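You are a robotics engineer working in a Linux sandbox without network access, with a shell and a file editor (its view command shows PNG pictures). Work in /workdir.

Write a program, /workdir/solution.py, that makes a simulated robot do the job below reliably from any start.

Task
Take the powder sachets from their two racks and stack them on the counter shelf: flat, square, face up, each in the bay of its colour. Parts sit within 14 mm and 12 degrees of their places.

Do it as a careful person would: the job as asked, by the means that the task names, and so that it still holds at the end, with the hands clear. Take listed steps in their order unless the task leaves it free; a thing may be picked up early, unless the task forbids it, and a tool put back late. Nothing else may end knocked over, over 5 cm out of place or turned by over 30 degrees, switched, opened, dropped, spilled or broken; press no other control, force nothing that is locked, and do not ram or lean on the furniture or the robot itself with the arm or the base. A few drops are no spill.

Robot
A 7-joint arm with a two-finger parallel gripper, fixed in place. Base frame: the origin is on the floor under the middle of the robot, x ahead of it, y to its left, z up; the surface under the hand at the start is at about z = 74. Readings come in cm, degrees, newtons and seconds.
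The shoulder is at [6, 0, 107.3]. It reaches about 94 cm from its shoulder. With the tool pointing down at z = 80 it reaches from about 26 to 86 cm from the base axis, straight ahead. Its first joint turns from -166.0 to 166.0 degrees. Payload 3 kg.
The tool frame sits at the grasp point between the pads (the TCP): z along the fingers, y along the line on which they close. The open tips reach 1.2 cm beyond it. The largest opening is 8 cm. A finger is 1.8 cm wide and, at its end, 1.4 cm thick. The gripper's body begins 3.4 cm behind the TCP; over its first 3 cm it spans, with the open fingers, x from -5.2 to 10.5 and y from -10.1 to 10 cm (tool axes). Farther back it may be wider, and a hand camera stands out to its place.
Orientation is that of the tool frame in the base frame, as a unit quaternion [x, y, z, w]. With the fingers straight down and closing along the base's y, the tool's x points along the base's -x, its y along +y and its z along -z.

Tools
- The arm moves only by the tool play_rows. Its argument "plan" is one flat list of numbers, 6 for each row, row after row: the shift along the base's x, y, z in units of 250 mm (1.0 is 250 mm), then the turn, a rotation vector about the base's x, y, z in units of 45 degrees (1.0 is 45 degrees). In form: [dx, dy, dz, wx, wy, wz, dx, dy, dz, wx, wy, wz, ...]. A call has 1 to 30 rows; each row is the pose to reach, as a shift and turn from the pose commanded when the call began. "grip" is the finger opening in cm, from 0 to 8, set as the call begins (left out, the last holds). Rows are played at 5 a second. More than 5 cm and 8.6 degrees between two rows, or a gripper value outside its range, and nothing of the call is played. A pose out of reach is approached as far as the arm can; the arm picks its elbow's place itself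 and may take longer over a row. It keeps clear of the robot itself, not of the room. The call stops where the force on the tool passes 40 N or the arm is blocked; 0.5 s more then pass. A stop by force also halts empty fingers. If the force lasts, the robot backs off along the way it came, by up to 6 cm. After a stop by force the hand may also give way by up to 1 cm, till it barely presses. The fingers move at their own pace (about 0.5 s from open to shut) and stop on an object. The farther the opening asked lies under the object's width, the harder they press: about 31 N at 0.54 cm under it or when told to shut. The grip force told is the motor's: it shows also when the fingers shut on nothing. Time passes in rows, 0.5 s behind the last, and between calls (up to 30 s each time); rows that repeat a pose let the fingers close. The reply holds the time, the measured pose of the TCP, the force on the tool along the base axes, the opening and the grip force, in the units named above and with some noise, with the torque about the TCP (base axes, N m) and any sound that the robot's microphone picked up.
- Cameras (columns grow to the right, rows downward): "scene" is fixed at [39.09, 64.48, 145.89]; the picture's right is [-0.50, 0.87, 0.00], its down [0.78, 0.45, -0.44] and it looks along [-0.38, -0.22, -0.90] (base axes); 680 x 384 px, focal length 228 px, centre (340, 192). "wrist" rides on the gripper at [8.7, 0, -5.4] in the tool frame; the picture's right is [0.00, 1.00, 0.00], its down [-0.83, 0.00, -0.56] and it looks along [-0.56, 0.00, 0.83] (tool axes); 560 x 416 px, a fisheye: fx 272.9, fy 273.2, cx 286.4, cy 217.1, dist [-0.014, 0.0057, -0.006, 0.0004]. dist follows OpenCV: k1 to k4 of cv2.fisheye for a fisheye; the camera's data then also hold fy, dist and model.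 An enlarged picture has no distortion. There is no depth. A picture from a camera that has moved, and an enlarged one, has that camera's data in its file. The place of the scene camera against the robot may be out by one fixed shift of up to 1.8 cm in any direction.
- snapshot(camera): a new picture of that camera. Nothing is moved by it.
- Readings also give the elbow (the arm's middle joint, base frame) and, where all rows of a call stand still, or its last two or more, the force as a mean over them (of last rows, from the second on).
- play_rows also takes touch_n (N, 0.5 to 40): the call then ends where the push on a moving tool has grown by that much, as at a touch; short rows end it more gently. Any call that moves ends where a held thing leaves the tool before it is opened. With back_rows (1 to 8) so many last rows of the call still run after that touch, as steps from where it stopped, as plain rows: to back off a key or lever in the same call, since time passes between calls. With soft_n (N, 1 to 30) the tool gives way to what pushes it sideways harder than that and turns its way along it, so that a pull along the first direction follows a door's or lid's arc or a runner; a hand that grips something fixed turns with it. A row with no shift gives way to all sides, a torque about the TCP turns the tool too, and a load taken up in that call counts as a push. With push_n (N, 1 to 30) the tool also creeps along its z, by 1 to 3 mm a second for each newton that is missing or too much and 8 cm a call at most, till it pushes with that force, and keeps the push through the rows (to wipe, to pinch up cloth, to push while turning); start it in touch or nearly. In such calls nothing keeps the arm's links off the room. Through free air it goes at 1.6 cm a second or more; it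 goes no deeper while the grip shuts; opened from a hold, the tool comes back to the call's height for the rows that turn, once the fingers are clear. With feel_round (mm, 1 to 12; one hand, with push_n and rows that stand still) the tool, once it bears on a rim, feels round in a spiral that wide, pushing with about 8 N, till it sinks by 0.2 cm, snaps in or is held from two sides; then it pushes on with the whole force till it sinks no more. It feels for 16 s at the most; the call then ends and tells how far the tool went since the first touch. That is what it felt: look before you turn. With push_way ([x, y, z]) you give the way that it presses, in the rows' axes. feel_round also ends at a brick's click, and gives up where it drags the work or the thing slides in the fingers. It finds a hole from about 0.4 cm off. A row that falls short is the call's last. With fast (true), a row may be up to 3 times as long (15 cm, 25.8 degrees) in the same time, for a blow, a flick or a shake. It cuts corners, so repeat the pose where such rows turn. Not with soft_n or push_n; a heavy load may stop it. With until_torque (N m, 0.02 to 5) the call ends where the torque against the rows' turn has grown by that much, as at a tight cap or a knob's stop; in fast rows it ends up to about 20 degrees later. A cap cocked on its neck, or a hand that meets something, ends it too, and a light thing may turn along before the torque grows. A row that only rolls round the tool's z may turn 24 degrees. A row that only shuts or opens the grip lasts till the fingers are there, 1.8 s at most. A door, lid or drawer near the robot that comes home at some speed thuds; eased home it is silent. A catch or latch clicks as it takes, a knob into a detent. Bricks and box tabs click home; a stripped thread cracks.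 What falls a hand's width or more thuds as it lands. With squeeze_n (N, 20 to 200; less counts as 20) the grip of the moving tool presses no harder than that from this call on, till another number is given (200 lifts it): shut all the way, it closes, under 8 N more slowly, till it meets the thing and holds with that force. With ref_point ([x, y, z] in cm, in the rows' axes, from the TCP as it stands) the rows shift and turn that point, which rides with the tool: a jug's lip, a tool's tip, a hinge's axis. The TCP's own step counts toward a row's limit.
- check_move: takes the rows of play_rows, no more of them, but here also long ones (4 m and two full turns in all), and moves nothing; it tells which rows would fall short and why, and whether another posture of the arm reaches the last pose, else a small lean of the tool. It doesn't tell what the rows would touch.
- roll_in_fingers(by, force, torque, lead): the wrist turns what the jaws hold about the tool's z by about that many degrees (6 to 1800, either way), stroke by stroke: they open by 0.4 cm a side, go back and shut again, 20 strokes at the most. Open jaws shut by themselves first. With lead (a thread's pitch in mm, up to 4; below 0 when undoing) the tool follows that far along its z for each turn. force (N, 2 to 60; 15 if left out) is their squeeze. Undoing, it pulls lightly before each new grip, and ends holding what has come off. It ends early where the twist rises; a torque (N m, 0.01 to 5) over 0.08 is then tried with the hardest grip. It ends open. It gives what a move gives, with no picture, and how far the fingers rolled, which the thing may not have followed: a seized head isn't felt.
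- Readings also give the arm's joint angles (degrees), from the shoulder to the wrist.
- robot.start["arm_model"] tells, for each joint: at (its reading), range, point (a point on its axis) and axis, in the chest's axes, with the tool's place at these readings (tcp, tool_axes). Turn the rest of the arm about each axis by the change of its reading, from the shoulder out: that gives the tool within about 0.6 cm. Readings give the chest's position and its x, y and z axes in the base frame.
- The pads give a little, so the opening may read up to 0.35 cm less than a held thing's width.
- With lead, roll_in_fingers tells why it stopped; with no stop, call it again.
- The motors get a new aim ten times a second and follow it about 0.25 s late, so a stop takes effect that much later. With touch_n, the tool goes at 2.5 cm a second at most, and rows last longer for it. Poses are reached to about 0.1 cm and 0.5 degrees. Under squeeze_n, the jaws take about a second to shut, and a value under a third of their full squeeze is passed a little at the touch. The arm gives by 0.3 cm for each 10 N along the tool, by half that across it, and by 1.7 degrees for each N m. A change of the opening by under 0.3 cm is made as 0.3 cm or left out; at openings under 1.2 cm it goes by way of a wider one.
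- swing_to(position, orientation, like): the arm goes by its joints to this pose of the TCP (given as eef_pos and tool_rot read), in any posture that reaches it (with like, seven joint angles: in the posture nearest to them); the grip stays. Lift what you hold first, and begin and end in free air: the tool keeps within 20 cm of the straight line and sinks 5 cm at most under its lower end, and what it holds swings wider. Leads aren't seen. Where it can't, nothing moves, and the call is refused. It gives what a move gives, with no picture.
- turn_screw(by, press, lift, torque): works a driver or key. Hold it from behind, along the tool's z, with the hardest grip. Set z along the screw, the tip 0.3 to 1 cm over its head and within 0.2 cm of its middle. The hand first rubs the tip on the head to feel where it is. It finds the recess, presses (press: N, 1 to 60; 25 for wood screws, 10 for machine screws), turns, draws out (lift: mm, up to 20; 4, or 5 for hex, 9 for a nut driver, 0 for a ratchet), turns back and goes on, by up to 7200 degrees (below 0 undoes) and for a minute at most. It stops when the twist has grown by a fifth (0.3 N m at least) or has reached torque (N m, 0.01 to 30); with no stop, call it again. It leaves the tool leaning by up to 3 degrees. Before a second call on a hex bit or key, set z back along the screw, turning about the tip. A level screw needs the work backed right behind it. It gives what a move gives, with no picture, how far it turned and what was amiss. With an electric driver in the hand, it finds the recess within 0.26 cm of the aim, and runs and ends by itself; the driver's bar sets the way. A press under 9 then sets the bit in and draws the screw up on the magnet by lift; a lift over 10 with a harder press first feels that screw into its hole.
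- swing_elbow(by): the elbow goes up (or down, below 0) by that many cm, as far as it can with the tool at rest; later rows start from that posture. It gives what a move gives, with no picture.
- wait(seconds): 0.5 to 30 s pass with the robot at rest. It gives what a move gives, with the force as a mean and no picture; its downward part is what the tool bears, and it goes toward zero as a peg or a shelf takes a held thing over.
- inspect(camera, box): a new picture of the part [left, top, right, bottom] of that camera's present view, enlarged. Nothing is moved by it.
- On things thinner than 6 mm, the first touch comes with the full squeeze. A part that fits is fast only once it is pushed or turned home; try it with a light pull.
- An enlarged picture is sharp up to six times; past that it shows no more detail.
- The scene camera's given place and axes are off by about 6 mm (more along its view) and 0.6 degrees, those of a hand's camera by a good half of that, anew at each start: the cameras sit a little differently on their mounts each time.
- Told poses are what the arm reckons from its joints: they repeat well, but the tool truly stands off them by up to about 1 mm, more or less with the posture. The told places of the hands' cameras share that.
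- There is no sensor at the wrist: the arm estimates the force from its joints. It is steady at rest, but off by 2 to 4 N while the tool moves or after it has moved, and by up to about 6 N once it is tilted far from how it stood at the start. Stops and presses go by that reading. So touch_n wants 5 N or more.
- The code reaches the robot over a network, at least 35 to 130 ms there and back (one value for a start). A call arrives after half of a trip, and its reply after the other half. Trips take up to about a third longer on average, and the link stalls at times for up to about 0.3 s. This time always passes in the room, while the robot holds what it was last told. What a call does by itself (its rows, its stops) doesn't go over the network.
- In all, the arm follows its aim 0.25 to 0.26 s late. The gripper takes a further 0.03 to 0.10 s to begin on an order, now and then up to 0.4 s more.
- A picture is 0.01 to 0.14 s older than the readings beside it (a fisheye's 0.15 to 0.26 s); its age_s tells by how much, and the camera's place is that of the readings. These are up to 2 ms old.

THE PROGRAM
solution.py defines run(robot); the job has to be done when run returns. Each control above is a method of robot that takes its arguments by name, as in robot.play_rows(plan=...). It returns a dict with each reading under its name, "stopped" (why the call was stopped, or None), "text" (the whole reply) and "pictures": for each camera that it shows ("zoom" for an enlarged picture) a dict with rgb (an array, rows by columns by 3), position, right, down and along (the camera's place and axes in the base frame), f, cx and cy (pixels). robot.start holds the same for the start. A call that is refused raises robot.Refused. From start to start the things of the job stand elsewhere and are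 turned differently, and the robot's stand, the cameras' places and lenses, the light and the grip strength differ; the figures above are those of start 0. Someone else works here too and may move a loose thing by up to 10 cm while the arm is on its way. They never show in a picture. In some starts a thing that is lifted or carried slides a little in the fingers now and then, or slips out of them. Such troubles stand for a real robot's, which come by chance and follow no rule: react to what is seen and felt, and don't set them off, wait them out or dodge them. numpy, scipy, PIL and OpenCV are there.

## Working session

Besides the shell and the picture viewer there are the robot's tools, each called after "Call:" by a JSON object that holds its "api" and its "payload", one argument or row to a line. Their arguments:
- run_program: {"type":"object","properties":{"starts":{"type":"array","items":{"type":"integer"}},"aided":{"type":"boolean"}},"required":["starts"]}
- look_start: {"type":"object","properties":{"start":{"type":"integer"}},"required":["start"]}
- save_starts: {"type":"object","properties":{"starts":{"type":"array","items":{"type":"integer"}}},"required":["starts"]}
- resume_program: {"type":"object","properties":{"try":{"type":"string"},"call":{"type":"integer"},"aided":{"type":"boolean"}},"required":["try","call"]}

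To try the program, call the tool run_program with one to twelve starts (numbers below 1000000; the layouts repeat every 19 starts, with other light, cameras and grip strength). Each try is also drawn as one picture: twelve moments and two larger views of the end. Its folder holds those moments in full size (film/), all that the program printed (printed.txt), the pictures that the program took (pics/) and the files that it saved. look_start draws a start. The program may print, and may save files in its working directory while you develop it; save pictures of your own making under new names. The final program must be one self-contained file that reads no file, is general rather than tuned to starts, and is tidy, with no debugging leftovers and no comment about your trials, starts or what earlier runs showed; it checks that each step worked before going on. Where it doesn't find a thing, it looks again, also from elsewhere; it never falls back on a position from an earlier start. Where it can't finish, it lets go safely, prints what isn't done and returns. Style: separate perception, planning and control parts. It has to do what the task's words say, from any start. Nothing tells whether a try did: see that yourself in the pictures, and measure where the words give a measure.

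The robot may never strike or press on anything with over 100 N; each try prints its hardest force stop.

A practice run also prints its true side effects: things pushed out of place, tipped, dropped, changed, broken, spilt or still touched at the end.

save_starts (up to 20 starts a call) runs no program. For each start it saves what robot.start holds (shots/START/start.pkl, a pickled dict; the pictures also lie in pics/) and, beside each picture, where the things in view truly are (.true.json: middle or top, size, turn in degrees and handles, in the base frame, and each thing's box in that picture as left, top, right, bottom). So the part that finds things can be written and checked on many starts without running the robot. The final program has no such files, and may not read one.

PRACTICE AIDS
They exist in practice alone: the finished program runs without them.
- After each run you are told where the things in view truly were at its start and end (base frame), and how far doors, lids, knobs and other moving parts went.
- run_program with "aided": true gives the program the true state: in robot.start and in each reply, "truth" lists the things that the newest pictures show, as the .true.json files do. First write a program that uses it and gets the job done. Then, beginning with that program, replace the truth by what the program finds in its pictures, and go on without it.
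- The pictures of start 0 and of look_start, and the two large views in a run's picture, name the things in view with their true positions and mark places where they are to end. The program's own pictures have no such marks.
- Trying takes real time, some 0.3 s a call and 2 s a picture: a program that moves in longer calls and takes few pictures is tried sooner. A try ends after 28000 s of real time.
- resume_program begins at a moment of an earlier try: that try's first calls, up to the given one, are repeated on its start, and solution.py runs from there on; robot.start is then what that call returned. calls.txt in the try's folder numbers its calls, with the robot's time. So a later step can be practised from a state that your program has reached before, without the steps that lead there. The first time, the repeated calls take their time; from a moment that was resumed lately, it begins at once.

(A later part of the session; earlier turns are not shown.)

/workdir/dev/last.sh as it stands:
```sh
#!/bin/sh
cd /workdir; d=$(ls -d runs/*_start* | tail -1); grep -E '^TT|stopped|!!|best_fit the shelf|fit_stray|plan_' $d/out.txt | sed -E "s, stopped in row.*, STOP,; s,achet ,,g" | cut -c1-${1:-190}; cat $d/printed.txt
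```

```bash
cd /workdir; dev/last.sh 125
```

```text
best_fit the shelf 0.867 [51.85  4.08 -0.  ] [-0.03  0.01  0.04]
TT stray -0.546 12.023 77.0
TT down True [-5.7 12.1 78.7] F [ 1.  -0.5  1.2] [-0.55 12.02 77.  ] y4 t180 [76.2, 77.7] | [ 0.25 11.42 75.5 ] y-179 t0 [74.
TT way True 0.04 [-3.1 12.  78.7] F [-0.1 -0.5  1.2] [ 0.85 11.52 77.  ] y0 t180 [76.2, 77.7] | [ 0.35 11.42 75.5 ] y-179 t0 
TT way True -0.07 [-3.3 12.  78.6] F [-1.  -1.8  0.1] [ 0.85 11.52 77.  ] y0 t180 [76.2, 77.7] | [ 0.35 11.42 75.5 ] y-179 t0
TT way True 0.04 [-3.2 12.  78.4] F [ 0.4 -0.3  0.8] [ 0.85 11.52 77.  ] y0 t180 [76.2, 77.7] | [ 0.35 11.42 75.5 ] y-179 t0 
TT tight [-2.7 12.  78.4] F [-2.2 -0.5  0.6] [ 1.15 11.52 77.  ] y-1 t180 [76.2, 77.7] | [ 0.65 11.42 75.5 ] y-180 t0 [74.8, 
TT  [-2.6 12.  78.6] F [-2.2 -0.7  0.5] [ 1.25 11.52 77.  ] y-1 t180 [76.2, 77.7] | [ 0.65 11.42 75.5 ] y-180 t0 [74.8, 76.2]
TT  [-2.5 12.  78.9] F [-2.1  1.3 -0.5] [ 1.35 11.42 77.  ] y-1 t180 [76.2, 77.7] | [ 0.65 11.42 75.5 ] y-180 t0 [74.8, 76.2]
TT  [-2.3 12.  79.5] F [-0.3 -0.4  0.8] [ 1.25 11.42 77.  ] y-1 t180 [76.2, 77.7] | [ 0.75 11.42 75.5 ] y-180 t0 [74.8, 76.2]
TT  [-2.2 12.  80. ] F [ 0.6 -1.8  0.2] [ 1.15 11.42 77.  ] y-1 t180 [76.2, 77.7] | [ 0.75 11.42 75.5 ] y-180 t0 [74.8, 76.2]
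TT  [-1.9 12.  81.5] F [-0.3 -1.  -0.4] [ 1.15 11.42 77.  ] y-1 t180 [76.2, 77.7] | [ 0.75 11.42 75.5 ] y-180 t0 [74.8, 76.2]
TT  [-1.5 12.  83.6] F [-1.4 -0.8  1.6] [ 1.15 11.42 77.  ] y-1 t180 [76.2, 77.7] | [ 0.75 11.42 75.5 ] y-180 t0 [74.8, 76.2]
TT  [ 2.4 12.  87.9] F [-0.1 -0.7  0.6] [ 1.15 11.42 77.  ] y-1 t180 [76.2, 77.7] | [ 0.75 11.42 75.5 ] y-180 t0 [74.8, 76.2]
TT  [ 4.3 12.  88.5] F [-1.4 -1.1  0.7] [ 1.15 11.42 77.  ] y-1 t180 [76.2, 77.7] | [ 0.75 11.42 75.5 ] y-180 t0 [74.8, 76.2]
TT gap 0.0 [ 4.3 12.1 88.5] F [-1.2 -0.7  0.6] [ 1.15 11.42 77.  ] y-1 t180 [76.2, 77.7] | [ 0.75 11.42 75.5 ] y-180 t0 [74.8
best_fit the shelf 0.867 [52.25  4.06 -0.86] [ 0.4  -0.02 -0.85]
TT stray 0.579 11.455 77.0
TT down True [-4.7 12.  78.7] F [-0.6  0.8  0.3] [ 0.58 11.45 77.  ] y-0 t180 [76.2, 77.7] | [ 0.18 11.45 75.5 ] y-179 t0 [74
TT way True -0.05 [-3.1 12.  78.6] F [-1.7  0.2  2.7] [ 0.88 11.46 77.  ] y-0 t180 [76.2, 77.7] | [ 0.28 11.45 75.5 ] y-179 t
TT way True 0.07 [-3.2 11.9 78.8] F [-0.4 -0.5  1.3] [ 0.78 11.46 77.  ] y-0 t180 [76.2, 77.7] | [ 0.28 11.45 75.5 ] y-179 t0
TT way True -0.04 [-3.3 12.  78.3] F [-0.1  0.2  1.4] [ 0.78 11.46 76.9 ] y-0 t180 [76.2, 77.7] | [ 0.28 11.45 75.5 ] y-179 t
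TT tight [-2.7 12.  78.3] F [-1.8 -1.3  0.7] [ 1.18 11.36 77.  ] y-1 t180 [76.2, 77.7] | [ 0.58 11.35 75.5 ] y180 t0 [74.8, 7
TT  [-2.6 12.  78.6] F [-1.5 -0.6  0.4] [ 1.28 11.37 77.  ] y-1 t180 [76.2, 77.7] | [ 0.58 11.45 75.5 ] y180 t0 [74.8, 76.2]
TT  [-2.5 12.1 78.8] F [-1.3 -1.4  0.7] [ 1.38 11.47 77.  ] y-1 t180 [76.2, 77.7] | [ 0.68 11.36 75.5 ] y180 t0 [74.8, 76.2]
TT  [-2.4 12.  79.5] F [ 0.  -0.7  1.9] [ 1.38 11.47 77.  ] y-1 t180 [76.2, 77.7] | [ 0.78 11.36 75.5 ] y180 t0 [74.8, 76.2]
TT  [-2.2 12.  80.1] F [-0.9 -1.4  1.2] [ 1.38 11.47 77.  ] y-1 t180 [76.2, 77.7] | [ 0.78 11.36 75.5 ] y180 t0 [74.8, 76.2]
TT  [-2.  11.9 81.4] F [-1.8 -0.3  0.4] [ 1.38 11.47 77.  ] y-1 t180 [76.2, 77.7] | [ 0.78 11.36 75.5 ] y180 t0 [74.8, 76.2]
TT  [-1.6 12.1 83.6] F [-1.  -1.3  0.8] [ 1.38 11.47 77.  ] y-1 t180 [76.2, 77.7] | [ 0.78 11.36 75.5 ] y180 t0 [74.8, 76.2]
TT  [ 0.5 12.  86.4] F [-0.6 -0.3  1.5] [ 1.38 11.47 77.  ] y-1 t180 [76.2, 77.7] | [ 0.78 11.36 75.5 ] y180 t0 [74.8, 76.2]
TT  [ 2.2 12.  87.4] F [-1.  -0.7  0. ] [ 1.38 11.47 77.  ] y-1 t180 [76.2, 77.7] | [ 0.78 11.36 75.5 ] y180 t0 [74.8, 76.2]
TT gap 0.0 [ 2.2 12.  87.4] F [-0.9 -0.6 -0.1] [ 1.38 11.47 77.  ] y-1 t180 [76.2, 77.7] | [ 0.78 11.36 75.5 ] y180 t0 [74.8,
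```

```bash
cd /workdir; ls; ls dev src; wc -l src/*; cat src/00_head* src/10_shapes*
```

```text
dev
pics
runs
shots
solution.py
src
src_v1
src_v2
src_v3
start0
dev:
acc.py
base.py
build.sh
cam.py
drops.py
e1.py
e2.py
e3.py
e4.py
e5.py
falls.py
h1.py
h2.py
h3.py
h4.py
h5.py
h6.py
h7.py
harness.py
k1.py
kin.py
last.sh
lib.py
mkres.py
mkset.py
mont.py
res.sh
shelves.pkl
sum.sh
x1.py
x2.py
x3.py
x4.py
x5.py
y1.py
y2.py
y3.py
y4.py
y5.py
y6.py
y7.py

src:
00_head.py
10_shapes.py
20_view.py
30_read.py
35_stray.py
40_plan.py
50_control.py
60_job.py
   17 src/00_head.py
  266 src/10_shapes.py
  231 src/20_view.py
  116 src/30_read.py
   95 src/35_stray.py
  281 src/40_plan.py
   96 src/50_control.py
  421 src/60_job.py
 1523 total
"""Stack the powder sachets from their two racks in the bays of the counter shelf.

A sachet is wider than the gripper opens, so it is pinched by its faces at the
top edge, stood on its lower edge beside one wall of its bay, and then tipped
over with a finger under it until it lies face up.

Parts: shapes, perception, planning, control, the job.  Units: cm, degrees, N.
"""
from dataclasses import dataclass, field, replace
from itertools import chain, product

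import cv2
import numpy as np
from scipy.ndimage import map_coordinates, uniform_filter1d
from scipy.optimize import least_squares
from scipy.spatial.transform import Rotation

# =============================================================================
# Shapes
# =============================================================================

TABLE = 74.0
UP = np.array([0.0, 0.0, 1.0])
BOTH = np.array([-1.0, 1.0])
COLOURS = ("orange", "purple", "green")
SIDES = {1: "left", -1: "right"}

LENGTH, WIDTH, THICK = 15.5, 9.6, 1.4           # a sachet: x along it, y toward its name band
BAND_HALF, BAND_NEAR, BAND_FAR = 6.8, 1.8, 4.15
LAYER = 1.45                                    # what each sachet adds to a stack

SLOTS, PITCH, SLOT_WIDTH = 9, 3.5, 1.7          # a rack: x runs along its slots' row
RACK_HALF, BLOCK_HALF = 16.3, 8.15
RACK_FLOOR, RACK_TOP = 74.5, 79.5
SACHET_TOP = RACK_FLOOR + WIDTH

BAYS, BAY_PITCH, WALL = 3, 12.0, 0.6            # the shelf: x runs from lip to back wall
BAY_DEEP, BAY_WIDE = 8.6, 5.7                   # half the inside of a bay
SHELF_FLOOR, LIP_TOP, WALL_TOP, BACK_TOP = 74.8, 76.5, 84.3, 85.0
WALL_KNEE = 1.7                                 # where the dividers' slope ends
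LABEL_HALF, LABEL_LOW, LABEL_HIGH = 4.5, 81.0, 84.0

PALM, TIP = 3.4, 1.2                            # the hand's body behind, its tips beyond the TCP
FINGER_HALF, FINGER_THICK = 0.9, 1.4
PINCH = 2.0                                     # how far under a sachet's top edge the TCP takes it


def turn(axis, degrees):
    return Rotation.from_rotvec(np.radians(degrees) * np.asarray(axis, float)).as_matrix()


def wrap(degrees):
    return (degrees + 180.0) % 360.0 - 180.0


def apart(pose, other):
    """Whether two poses on the table (x, y, yaw) differ by more than the errors of seeing them."""
    return np.hypot(*(pose - other)[:2]) > 1.5 or abs(wrap(pose[2] - other[2])) > 4.0


@dataclass
class Frame:
    """A place and its axes (columns) in the base frame."""
    origin: np.ndarray
    axes: np.ndarray

    @staticmethod
    def on_table(pose):
        """The frame of a thing that stands at (x, y, yaw); heights stay absolute."""
        return Frame(np.array([pose[0], pose[1], 0.0]), turn(UP, pose[2]))

    def to_base(self, points):
        return np.asarray(points, float) @ self.axes.T + self.origin

    def to_local(self, points):
        return (np.asarray(points, float) - self.origin) @ self.axes

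    def place(self, solids):
        """Solids given in this frame, in the base frame."""
        normals = [solid[:, :3] @ self.axes.T for solid in solids]
        return [np.c_[normal, solid[:, 3] + normal @ self.origin] for normal, solid in zip(normals, solids)]

    def shifted(self, shift):
        return Frame(self.origin + shift, self.axes)

    def turn_to(self, other):
        return Rotation.from_matrix(other.axes @ self.axes.T).as_rotvec(degrees=True)

    def toward(self, other, share):
        """The frame at that share of the straight way to the other."""
        return Frame(self.origin + share * (other.origin - self.origin), turn(self.turn_to(other), share) @ self.axes)


def box(x, y, z):
    """A solid as six half-spaces (normal, offset), from its three ranges."""
    return np.array([[-1, 0, 0, -min(x)], [1, 0, 0, max(x)], [0, -1, 0, -min(y)],
                     [0, 1, 0, max(y)], [0, 0, -1, -min(z)], [0, 0, 1, max(z)]], float)


def grid(*ranges):
    return np.stack(np.meshgrid(*ranges, indexing="ij"), -1)


def along_edges(edges, spacing):
    """Sample points on line segments, with the direction of the segment at each."""
    points, tangents = [], []
    for a, b in np.array(edges, float):
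        length = np.linalg.norm(b - a)
        count = max(2, int(length / spacing))
        points.append(a + np.outer((np.arange(count) + 0.5) / count, b - a))
        tangents.append(np.tile((b - a) / length, (count, 1)))
    return np.vstack(points), np.vstack(tangents)


@dataclass
class Sachet:
    colour: str
    facing: int         # its printed face looks along (+1) or against (-1) the rack's x


UNREAD = Sachet("unread", 0)


@dataclass
class Rack:
    pose: np.ndarray    # x, y, yaw
    side: int           # left (+1) or right (-1) of the shelf
    slots: list = field(default_factory=lambda: [UNREAD] * SLOTS)
    drawn: float = 0.0  # how far the robot has drawn it in
    BRIGHT_TOPS, LEAST_OUTLINE = False, 0.4
    PERIOD = (PITCH, 0.0, 0.0)

    def __str__(self):
        return f"the {SIDES[self.side]} rack"

    def filled(self):
        return [slot for slot, sachet in enumerate(self.slots) if sachet]

    def known(self):
        return [slot for slot in self.filled() if self.slots[slot] is not UNREAD]

    @staticmethod
    def slot_x(slot):
        return (slot - (SLOTS - 1) / 2) * PITCH

    @staticmethod
    def tints():
        """The range of its colours' distances from the table's grey."""
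        return 0.25, np.inf

    def blocks(self):
        sides = [self.slot_x(k) + s * SLOT_WIDTH / 2 for k in range(SLOTS) for s in (-1, 1)]
        return np.reshape([-RACK_HALF] + sides + [RACK_HALF], (-1, 2))

    def solids(self):
        solids = [box(x, (-BLOCK_HALF, BLOCK_HALF), (TABLE, RACK_TOP)) for x in self.blocks()]
        solids.append(box((-RACK_HALF, RACK_HALF), (-BLOCK_HALF, BLOCK_HALF), (TABLE, RACK_FLOOR)))
        return solids + [self.content(slot) for slot in self.filled()]

    def content(self, slot):
        return box(self.slot_x(slot) + 0.5 * BOTH, LENGTH / 2 * BOTH, (RACK_FLOOR, SACHET_TOP))

    def patches(self, colour):
        """The solids that show that colour's hue, and how strongly."""
        wood = [(box(RACK_HALF * BOTH, BLOCK_HALF * BOTH, (TABLE, RACK_TOP)), 0.35 * (colour == "orange"))]
        return wood + [(self.content(slot), 0.5) for slot in self.filled() if self.slots[slot].colour == colour]

    def edges(self):
        y, z = BLOCK_HALF, RACK_TOP
        sides = [((x, -y, z), (x, y, z)) for x in self.blocks().ravel()]
        ends = [((a + 0.2, s * y, z), (b - 0.2, s * y, z)) for a, b in self.blocks() for s in (-1, 1)]
        feet = [((-RACK_HALF, s * y, TABLE), (RACK_HALF, s * y, TABLE)) for s in (-1, 1)]
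        return along_edges(sides + ends + ends + feet, 0.8)

    def outline(self):
        corners = list(grid((-RACK_HALF, RACK_HALF), (-BLOCK_HALF, BLOCK_HALF), (TABLE, RACK_TOP)).reshape(-1, 3))
        corners += [(self.slot_x(k), s * LENGTH / 2, SACHET_TOP) for k in self.filled() for s in (-1, 1)]
        return np.array(corners)


@dataclass
class Shelf:
    pose: np.ndarray
    colours: list = field(default_factory=list)
    counts: list = field(default_factory=lambda: [0] * BAYS)
    BRIGHT_TOPS, LEAST_OUTLINE = True, 0.15
    PERIOD = (0.0, BAY_PITCH, 0.0)

    def __str__(self):
        return "the shelf"

    @staticmethod
    def bay_y(bay):
        return (1 - bay) * BAY_PITCH

    def tints(self):
        return 0.06, np.inf if any(self.counts) else 0.3

    def level(self, bay):
        return SHELF_FLOOR + LAYER * self.counts[bay]

    def solids(self):
        deep, wide = BAY_DEEP + WALL, 1.5 * BAY_PITCH + WALL / 2
        solids = [box((-deep, deep), (-wide, wide), (TABLE, SHELF_FLOOR)),
                  box((-deep, -BAY_DEEP), (-wide, wide), (TABLE, LIP_TOP)),
                  box((BAY_DEEP, deep), (-wide, wide), (TABLE, BACK_TOP))]
        slope = np.array([LIP_TOP - WALL_TOP, 0, WALL_KNEE + BAY_DEEP])
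        slope /= np.linalg.norm(slope)
        for y in BAY_PITCH * np.arange(-1.5, 2):
            divider = box((-BAY_DEEP, BAY_DEEP), (y - WALL / 2, y + WALL / 2), (TABLE, WALL_TOP))
            solids.append(np.vstack([divider, np.append(slope, slope @ (WALL_KNEE, 0, WALL_TOP))]))
        return solids + [self.stack(bay) for bay in range(BAYS)]

    def stack(self, bay):
        return box(8.2 * BOTH, self.bay_y(bay) + 5.3 * BOTH, (TABLE, self.level(bay)))

    def patches(self, colour):
        """The solids that show that colour's hue, and how strongly."""
        bay = self.colours.index(colour)
        y = self.bay_y(bay)
        label = box((BAY_DEEP, BAY_DEEP + WALL), y + LABEL_HALF * BOTH, (LABEL_LOW, LABEL_HIGH))
        band = box(BAND_HALF * BOTH, (y + BAND_NEAR - 0.6, y + BAND_FAR - 0.6), (TABLE, self.level(bay)))
        return [(label, 1.0)] + ([(self.stack(bay), 0.65), (band, 0.1)] if self.counts[bay] else [])

    def edges(self):
        """The rims of the walls' tops, each running with its top on the left."""
        deep, wide = BAY_DEEP + WALL, 1.5 * BAY_PITCH + WALL / 2
        edges = [((x, -s * wide, z), (x, s * wide, z)) for x, z, s in
                 ((-deep, LIP_TOP, -1), (-BAY_DEEP, LIP_TOP, 1), (BAY_DEEP, BACK_TOP, -1), (deep, BACK_TOP, 1))]
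        for y in BAY_PITCH * np.arange(-1.5, 2):
            for s in (-1, 1):
                side = y - s * WALL / 2
                line = [(-BAY_DEEP, side, LIP_TOP), (WALL_KNEE, side, WALL_TOP), (BAY_DEEP, side, WALL_TOP)][::s]
                edges += [line[:2], line[1:]]
        return along_edges(edges, 0.7)

    def outline(self):
        deep, wide = BAY_DEEP + WALL, 1.5 * BAY_PITCH + WALL / 2
        profile = ((-deep, TABLE), (-deep, LIP_TOP), (WALL_KNEE, WALL_TOP), (deep, BACK_TOP), (deep, TABLE))
        return np.array([(x, y, z) for x, z in profile for y in (-wide, wide)])


@dataclass
class Beyond:
    """Room behind the shelf or outside a rack, where other things may stand."""
    pose: np.ndarray
    solid: np.ndarray

    @staticmethod
    def all_round(shelf, racks):
        slope = np.array([-0.77, 0.0, 0.64])
        behind = np.vstack([box((0, 60), 60 * BOTH, (TABLE, 101)), np.append(slope, slope @ (14, 0, TABLE))])
        outside = [Beyond(rack.pose, box(40 * BOTH, (12 * rack.side, 60 * rack.side), (TABLE, 98))) for rack in racks]
        return [Beyond(shelf.pose, behind), *outside]

    def solids(self):
        return [self.solid]

    @staticmethod
    def patches(colour):
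        return []


@dataclass
class Hold:
    """How a sachet sits in the fingers."""
    face: int               # its printed face looks along (+1) or against (-1) the tool's y
    span: float = WIDTH     # from the held edge to the far one
    depth: float = PINCH    # of the TCP under the held edge
    offset: float = 0.0     # of its middle along the tool's x


def solids_of(things):
    return [solid for thing in things for solid in Frame.on_table(thing.pose).place(thing.solids())]


def hand_solids(opening):
    """The hand as its own camera sees it, in the tool frame."""
    fingers = [box((-1.3, 1.3), (s * (opening / 2 - 0.2), s * (opening / 2 + 3.0)), (-4, TIP + 0.2)) for s in (-1, 1)]
    return fingers + [box((-3.2, 3.2), (-11, 11), (-12, -PALM + 0.3))]
```

```bash
cd /workdir; cat src/40_plan*
```

```text
# =============================================================================
# Planning
# =============================================================================

REACH = 78.5                    # from the shoulder's axis, with the fingers down and the elbow still bent
HOVER, SWING, PARK = 96.0, 99.5, 108.0          # heights of the tool: on straight ways, on swings, at the end
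CARRY = HOVER + PINCH - WIDTH                   # of a carried sachet's lower edge
SNUG_OPENING, PICK_OPENING, LAY_OPENING = 1.7, 2.3, 4.2
LEAN = 16.0                     # of a sachet as it is stood in its bay, to keep the fingers off the right divider
LOWEST = 83.6                   # of the leaning tool, to keep the palm off the left divider
FOOT, HEEL = 1.15, 0.85         # from the divider to the middle of its lower edge: as stood, and once let go
APPROACHES = ((0, 4.0), (0, 2.6), (15, 5.0), (30, 8.0), (42, 8.0), (54, 8.0))   # to a stray: out of its plane, and opening


def heading(degrees):
    return turn(UP, degrees)[:, 0]


def downward(point, yaw, tilt=0.0):
    """The tool at a point with its fingers down; its camera is on the side opposite to `yaw`."""
    return Frame(np.array(point, float), turn(UP, yaw) @ turn((0, 1, 0), tilt) @ np.diag([-1.0, 1.0, -1.0]))


def at_height(tool, height):
    return tool.shifted(UP * (height - tool.origin[2]))


def upright(tool):
    """The tool turned the shortest way till its fingers point down."""
    axis = np.cross(tool.axes[:, 2], -UP)
    return Frame(tool.origin, turn(axis / (np.linalg.norm(axis) + 1e-9), np.degrees(np.arccos(-tool.axes[2, 2]))) @ tool.axes)


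class Kinematics:
    """The arm's model, to choose postures with the elbow up."""

    def __init__(self, start):
        model = start["arm_model"]
        self.rest = np.array(model["at"], float)
        self.low, self.high = np.array(model["range"], float).T + [[6.0], [-6.0]]
        self.points = np.array(model["point"], float) + start["chest position"]
        self.axes = np.array(model["axis"], float)
        self.axes /= np.linalg.norm(self.axes, axis=1, keepdims=True)
        self.tool = Frame(np.array(model["tcp"], float) + start["chest position"], np.array(model["tool_axes"]).T)
        self.shoulder = self.points[1] * (1, 1, 0)

    def forward(self, joints):
        """The tool's frame and the Jacobian (lengths in units of 30 cm) at these joint angles."""
        turns = Rotation.from_rotvec(self.axes * np.radians(joints - self.rest)[:, None]).as_matrix()
        link, points, axes = Frame(np.zeros(3), np.eye(3)), [], []
        for point, axis, rotation in zip(self.points, self.axes, turns):
            points.append(link.to_base(point))
            axes.append(link.axes @ axis)
            link = Frame(link.to_base(point - rotation @ point), link.axes @ rotation)
        tool = Frame(link.to_base(self.tool.origin), link.axes @ self.tool.axes)
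        return tool, np.vstack([np.cross(axes, tool.origin - points).T / 30, np.transpose(axes)])

    def posture(self, goal):
        """Joint angles that put the tool at the goal, or None."""
        away = goal.origin - self.shoulder
        bearing = np.degrees(np.arctan2(away[1], away[0]))
        yaw = np.degrees(np.arctan2(-goal.axes[0, 1], goal.axes[1, 1]))
        middle = (self.low[6] + self.high[6]) / 2
        natural = np.array([bearing, 20, 0, 110, 0, 50, middle + wrap(bearing - yaw - middle)])
        joints = np.clip(natural, self.low, self.high)
        for step in range(50):
            tool, jacobian = self.forward(joints)
            error = np.append((goal.origin - tool.origin) / 30, Rotation.from_matrix(goal.axes @ tool.axes.T).as_rotvec())
            free = np.ones(7, bool)
            for _ in range(2):
                part = jacobian * free
                inverse = part.T @ np.linalg.inv(part @ part.T + 1e-3 * np.eye(6))
                change = np.degrees(inverse @ error)
                if step < 20:
                    change += 0.3 * (np.eye(7) - inverse @ part) @ ((natural - joints) * free)
                free &= ~((joints <= self.low) & (change < 0) | (joints >= self.high) & (change > 0))
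            joints = np.clip(joints + change * min(1, 20 / (np.abs(change).max() + 1e-9)), self.low, self.high)
        return joints if np.linalg.norm(error) < 0.005 else None

    def within_reach(self, tool):
        """The tool's frame, drawn in toward the shoulder as far as needed."""
        away = (tool.origin - self.shoulder) * (1, 1, 0)
        return tool.shifted(away * min(0, REACH / np.linalg.norm(away) - 1))

    def overreach(self, rack, slot):
        """How far the rack has to slide along its row toward the robot for the slot to be in reach."""
        along, across, _ = Frame.on_table(rack.pose).to_local(self.shoulder)
        return rack.slot_x(slot) - along - np.sqrt(max(REACH ** 2 - across ** 2, 0))


def shelf_views(shelf):
    """Places from which to see the shelf: from its front first, then from its other sides."""
    frame, yaw = Frame.on_table(shelf.pose), shelf.pose[2]
    return [downward(frame.to_base((-3, 0, 104)), yaw, 8), downward(frame.to_base((0, 4, 102)), yaw - 90),
            downward(frame.to_base((0, -4, 102)), yaw + 90), downward(frame.to_base((0, 0, 97)), yaw + 180)]


def rack_views(shelf, side):
    """Places from which to see what stands beside the shelf."""
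    frame, yaw = Frame.on_table(shelf.pose), shelf.pose[2]
    return [downward(frame.to_base((x, side * y, z)), yaw + 90 * side)
            for x, y, z in ((0, 28, 101), (-6, 24, 104), (4, 32, 104))]


def over_slot(rack, slot, height):
    """The tool over a slot, ready to pinch, with its camera on the side of the shelf."""
    return downward(Frame.on_table(rack.pose).to_base((rack.slot_x(slot), 0, height)), rack.pose[2] + 90 * rack.side)


def over_bay(shelf, bay, height, yaw=0.0):
    return downward(Frame.on_table(shelf.pose).to_base((0, shelf.bay_y(bay), height)), shelf.pose[2] + yaw)


def views_round(shelf, spot):
    """Places from which to see a spot on or near the shelf from all sides."""
    return [at_height(downward(spot - 4 * heading(yaw), yaw), 103) for yaw in shelf.pose[2] + np.array([-90, 0, 90, 180])]


class Laying:
    """Places of the tool that stand a sachet by a wall of its bay and let it sink over, face up.

    Held by a long edge it stands by the right divider, else by the back wall; `bay` has its y the way it sinks.
    """

    def __init__(self, shelf, bay, hold):
        yaw, self.wall, self.foot = (0, BAY_WIDE, FOOT) if hold.span == WIDTH else (90, BAY_DEEP, 2 * FOOT)
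        above = over_bay(shelf, bay, 0, yaw + (180 if hold.face > 0 else 0))
        self.hold, self.upright, self.level = hold, above.axes, shelf.level(bay)
        self.bay = Frame(above.to_base((-hold.offset, 0, 0)), turn(UP, shelf.pose[2] + yaw))

    def standing(self, lift=0.0):
        """The tool with the leaning sachet's lower edge `lift` above the stack; the higher, the wider of the wall."""
        sin, cos, reach = np.sin(np.radians(LEAN)), np.cos(np.radians(LEAN)), self.hold.span - self.hold.depth
        y = self.foot - self.wall + reach * sin + np.clip(0.2 * (lift - 0.5), 0, 0.6)
        z = max(self.level + THICK / 2 * sin + reach * cos + lift, LOWEST)
        return Frame(self.bay.to_base((0, y, z)), turn(self.bay.axes[:, 0], -LEAN) @ self.upright)

    def entry(self):
        return at_height(self.standing(WIDTH), CARRY + self.hold.span - self.hold.depth)

    def propping(self, slope, opening):
        """The upright tool as one finger bears the sachet's top edge, as low as the palm may go."""
        span = self.hold.span - THICK
        pad = HEEL - self.wall + span * np.cos(np.radians(slope)) + THICK / 2
        tip = max(self.level + span * np.sin(np.radians(slope)), BACK_TOP + 0.4 - PALM - TIP)
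        return Frame(self.bay.to_base((0, pad - opening / 2, tip + TIP)), self.upright)

    def released(self):
        """The tool once its finger has left the sachet."""
        return self.propping(30, LAY_OPENING).shifted(0.5 * (self.bay.axes[:, 1] + UP))


def needs_nudge(pose):
    """Whether a sachet at this pose in its bay is askew, or too far toward the front, where no wall holds it."""
    return pose[0] < -0.75 or abs(pose[2]) > 7


def plan_nudge(shelf, bay, pose):
    """The tool before the front edge of a bay's top sachet, and where it has pushed that edge home."""
    tip = max(shelf.level(bay) - LAYER + 0.3, LIP_TOP + 0.3)
    home = Frame.on_table(shelf.pose).to_base((-LENGTH / 2 - FINGER_HALF, shelf.bay_y(bay), tip + TIP))
    return [downward(home - way * heading(shelf.pose[2]), shelf.pose[2]) for way in (2.5 - min(pose[0], 0), 0.0)]


def in_shelf(shelf, stray):
    """A stray's place in the shelf's frame, its turn from lying square (-90 to 90) and its slope."""
    along = Frame.on_table(shelf.pose).axes.T @ stray.axes[:, 0]
    return (Frame.on_table(shelf.pose).to_local(stray.origin), wrap(2 * np.degrees(np.arctan2(along[1], along[0]))) / 2,
            np.degrees(np.arccos(abs(stray.axes[2, 2]))))


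def on_its_stack(shelf, bay, stray):
    """Whether a stray lies face up on the bay's stack, a nudge at most from its place."""
    (x, y, z), yaw, slope = in_shelf(shelf, stray)
    placed = abs(x) < 2.8 and abs(y - shelf.bay_y(bay)) < 2.5 and abs(z - shelf.level(bay)) < 2.3
    return placed and abs(yaw) < 14 and slope < 12 and stray.axes[2, 2] > 0


def hand_points(opening):
    """Points on the sides of the hand that can meet something, in the tool frame."""
    fingers = grid(FINGER_HALF * np.arange(-1, 1.1, 0.5), BOTH, np.arange(0, 1.1, 0.25), np.arange(-PALM, TIP + 0.1, 0.46))
    x, side, share, z = fingers.reshape(-1, 4).T
    parts = [np.c_[x, side * (opening / 2 + share * (FINGER_THICK + 0.16 * (TIP - z))), z],
             grid(np.linspace(-3.3, 3.3, 15), np.linspace(-10.1, 10.1, 43), (-PALM, -5, -7, -9)),
             grid(np.linspace(-5.2, 10.5, 33), np.linspace(-3.5, 3.5, 15), (-PALM, -6.5)),
             grid(np.linspace(-6, 6, 9), np.linspace(-6, 6, 9), (-12, -18, -24, -30))]
    return np.vstack([part.reshape(-1, 3) for part in parts])


@dataclass
class Pinch:
    """A way to take up a stray: the tool passes an edge between its fingers and raises it till it lies in line."""
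    hold: Hold
    opening: float
    path: list
    cost: float


def pinches(stray):
    """Ways to take a stray by one of its edges, whether there is room for them or not."""
    normal = stray.axes[:, 2] * np.sign(stray.axes[2, 2])
    for (axis, span, edge), sign in product(((0, LENGTH, WIDTH), (1, WIDTH, LENGTH)), BOTH):
        out = sign * stray.axes[:, axis]
        along = np.cross(out, normal)
        for (rise, opening), depth, side in product(APPROACHES, (PINCH, 1.0, 0.2), BOTH):
            inward, upper = -turn(along, rise) @ out, turn(along, rise) @ normal
            if inward[2] > -0.6 or upper[2] < -0.1:
                continue
            axes = np.c_[np.cross(side * upper, inward), side * upper, inward]
            for offset in np.linspace(-1, 1, 9) * (edge / 2 - 1.5):
                hinge = stray.origin - offset * axes[:, 0] - span / 2 * out
                path = [Frame(hinge + span * turn(along, angle) @ out + depth * inward
                              + min(opening / 2 - 1.2, span * np.radians(rise - angle)) * upper, axes)
                        for angle in np.linspace(0, rise, 5)]
                cost = rise / 15 + abs(offset) / 2 + 1.5 * (PINCH - depth) + 4 * (1 + inward[2]) + 4 / opening
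                yield Pinch(Hold(np.sign(stray.axes[:, 2] @ normal) * side, span, depth, offset), opening,
                            [path[0].shifted(-6 * inward), *path], cost)


def plan_pinch(stray, relief, kinematics):
    """The surest way to take up a stray for which the hand has room and the arm has a posture, or None."""
    for pinch in sorted(pinches(stray), key=lambda pinch: pinch.cost):
        points, (before, first, *_, last) = hand_points(pinch.opening), pinch.path
        places = [first, last, before.toward(first, 0.75), before.toward(first, 0.5), before]
        if all(relief.clearance(place.to_base(points)).min() > 0.2 for place in places):
            if all(kinematics.posture(place) is not None for place in (before, first, last)):
                return pinch
    return None


def plan_raising(shelf, yaw, lead, y, wall, level, span):
    """Places of the tool that swing a lying sachet upright against a wall, by a fingertip `lead` ahead on its edge.

    The edge holds by friction, so the way cuts into the wall a little more the further it goes.
    """
    path = []
    for angle in np.radians(np.arange(0, 91, 7.5)):
        x = wall + 0.3 + 0.4 * angle - span * np.cos(angle) - THICK / 2 * np.sin(angle)
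        z = level + (span - 0.25) * np.sin(angle) + THICK / 2 * np.cos(angle)
        path.append(downward(Frame.on_table(shelf.pose).to_base((x - lead, y, z + TIP)), shelf.pose[2] + yaw))
    return path


def plan_from_counter(shelf, stray):
    """The opening and the way that square a sachet on the counter against the shelf's lip and raise it there."""
    (x, y, _), yaw, _ = in_shelf(shelf, stray)
    span, edge, yaw = (WIDTH, LENGTH, yaw - 90 * np.sign(yaw)) if abs(yaw) > 35 else (LENGTH, WIDTH, yaw)
    frame, wall, path = Frame.on_table(shelf.pose), -BAY_DEEP - WALL, []

    def pushing(middle, angle):
        tool = middle - (span / 2 + FINGER_HALF) * heading(angle)
        return downward(frame.to_base(tool + (TABLE + THICK / 2 + TIP) * UP), shelf.pose[2] + angle)

    def touching(angle):
        return wall - span / 2 * np.cos(np.radians(angle)) - edge / 2 * abs(np.sin(np.radians(angle)))

    path.append(pushing(np.array([x, y, 0]) - 1.2 * heading(yaw), yaw))
    y += max(touching(yaw) - x, 0) * np.tan(np.radians(yaw))
    path += [pushing(np.array([touching(angle), y, 0]), angle) for angle in np.linspace(yaw, 0, 5)]
    return 4.5, path + plan_raising(shelf, 0, FINGER_HALF, y, wall, TABLE, span)


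def plan_from_bay(shelf, bay, stray):
    """The opening and the way that raise a sachet in a bay against the back wall, with one finger behind the lip."""
    (x, y, z), _, _ = in_shelf(shelf, stray)
    lead, level = PICK_OPENING / 2 + FINGER_THICK, shelf.level(bay)
    path = plan_raising(shelf, 90, lead, y, BAY_DEEP, level, LENGTH)
    front = x - LENGTH / 2
    if level + THICK > LIP_TOP or front < -BAY_DEEP - 0.3:
        tip = max(level + THICK / 2, LIP_TOP + 0.4)
        begin = [downward(Frame.on_table(shelf.pose).to_base((at - lead, y, tip + TIP)), shelf.pose[2] + 90)
                 for at in (front - 1.2, BAY_DEEP - LENGTH)]
        return PICK_OPENING, begin + [place for place in path if place.origin[2] > tip + TIP - 0.1]
    return PICK_OPENING, [path[0].shifted(-0.35 * heading(shelf.pose[2])), *path]


def plan_drag(shelf, stray):
    """The tool on top of a sachet that lies sunk behind the lip, and the shift that drags it to the back wall."""
    (x, y, _), _, _ = in_shelf(shelf, stray)
    tool = downward(Frame.on_table(shelf.pose).to_base((-6.8, y, SHELF_FLOOR + THICK + TIP)), shelf.pose[2], -20)
    return tool, (BAY_DEEP - LENGTH / 2 - x + 0.5) * heading(shelf.pose[2])
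```

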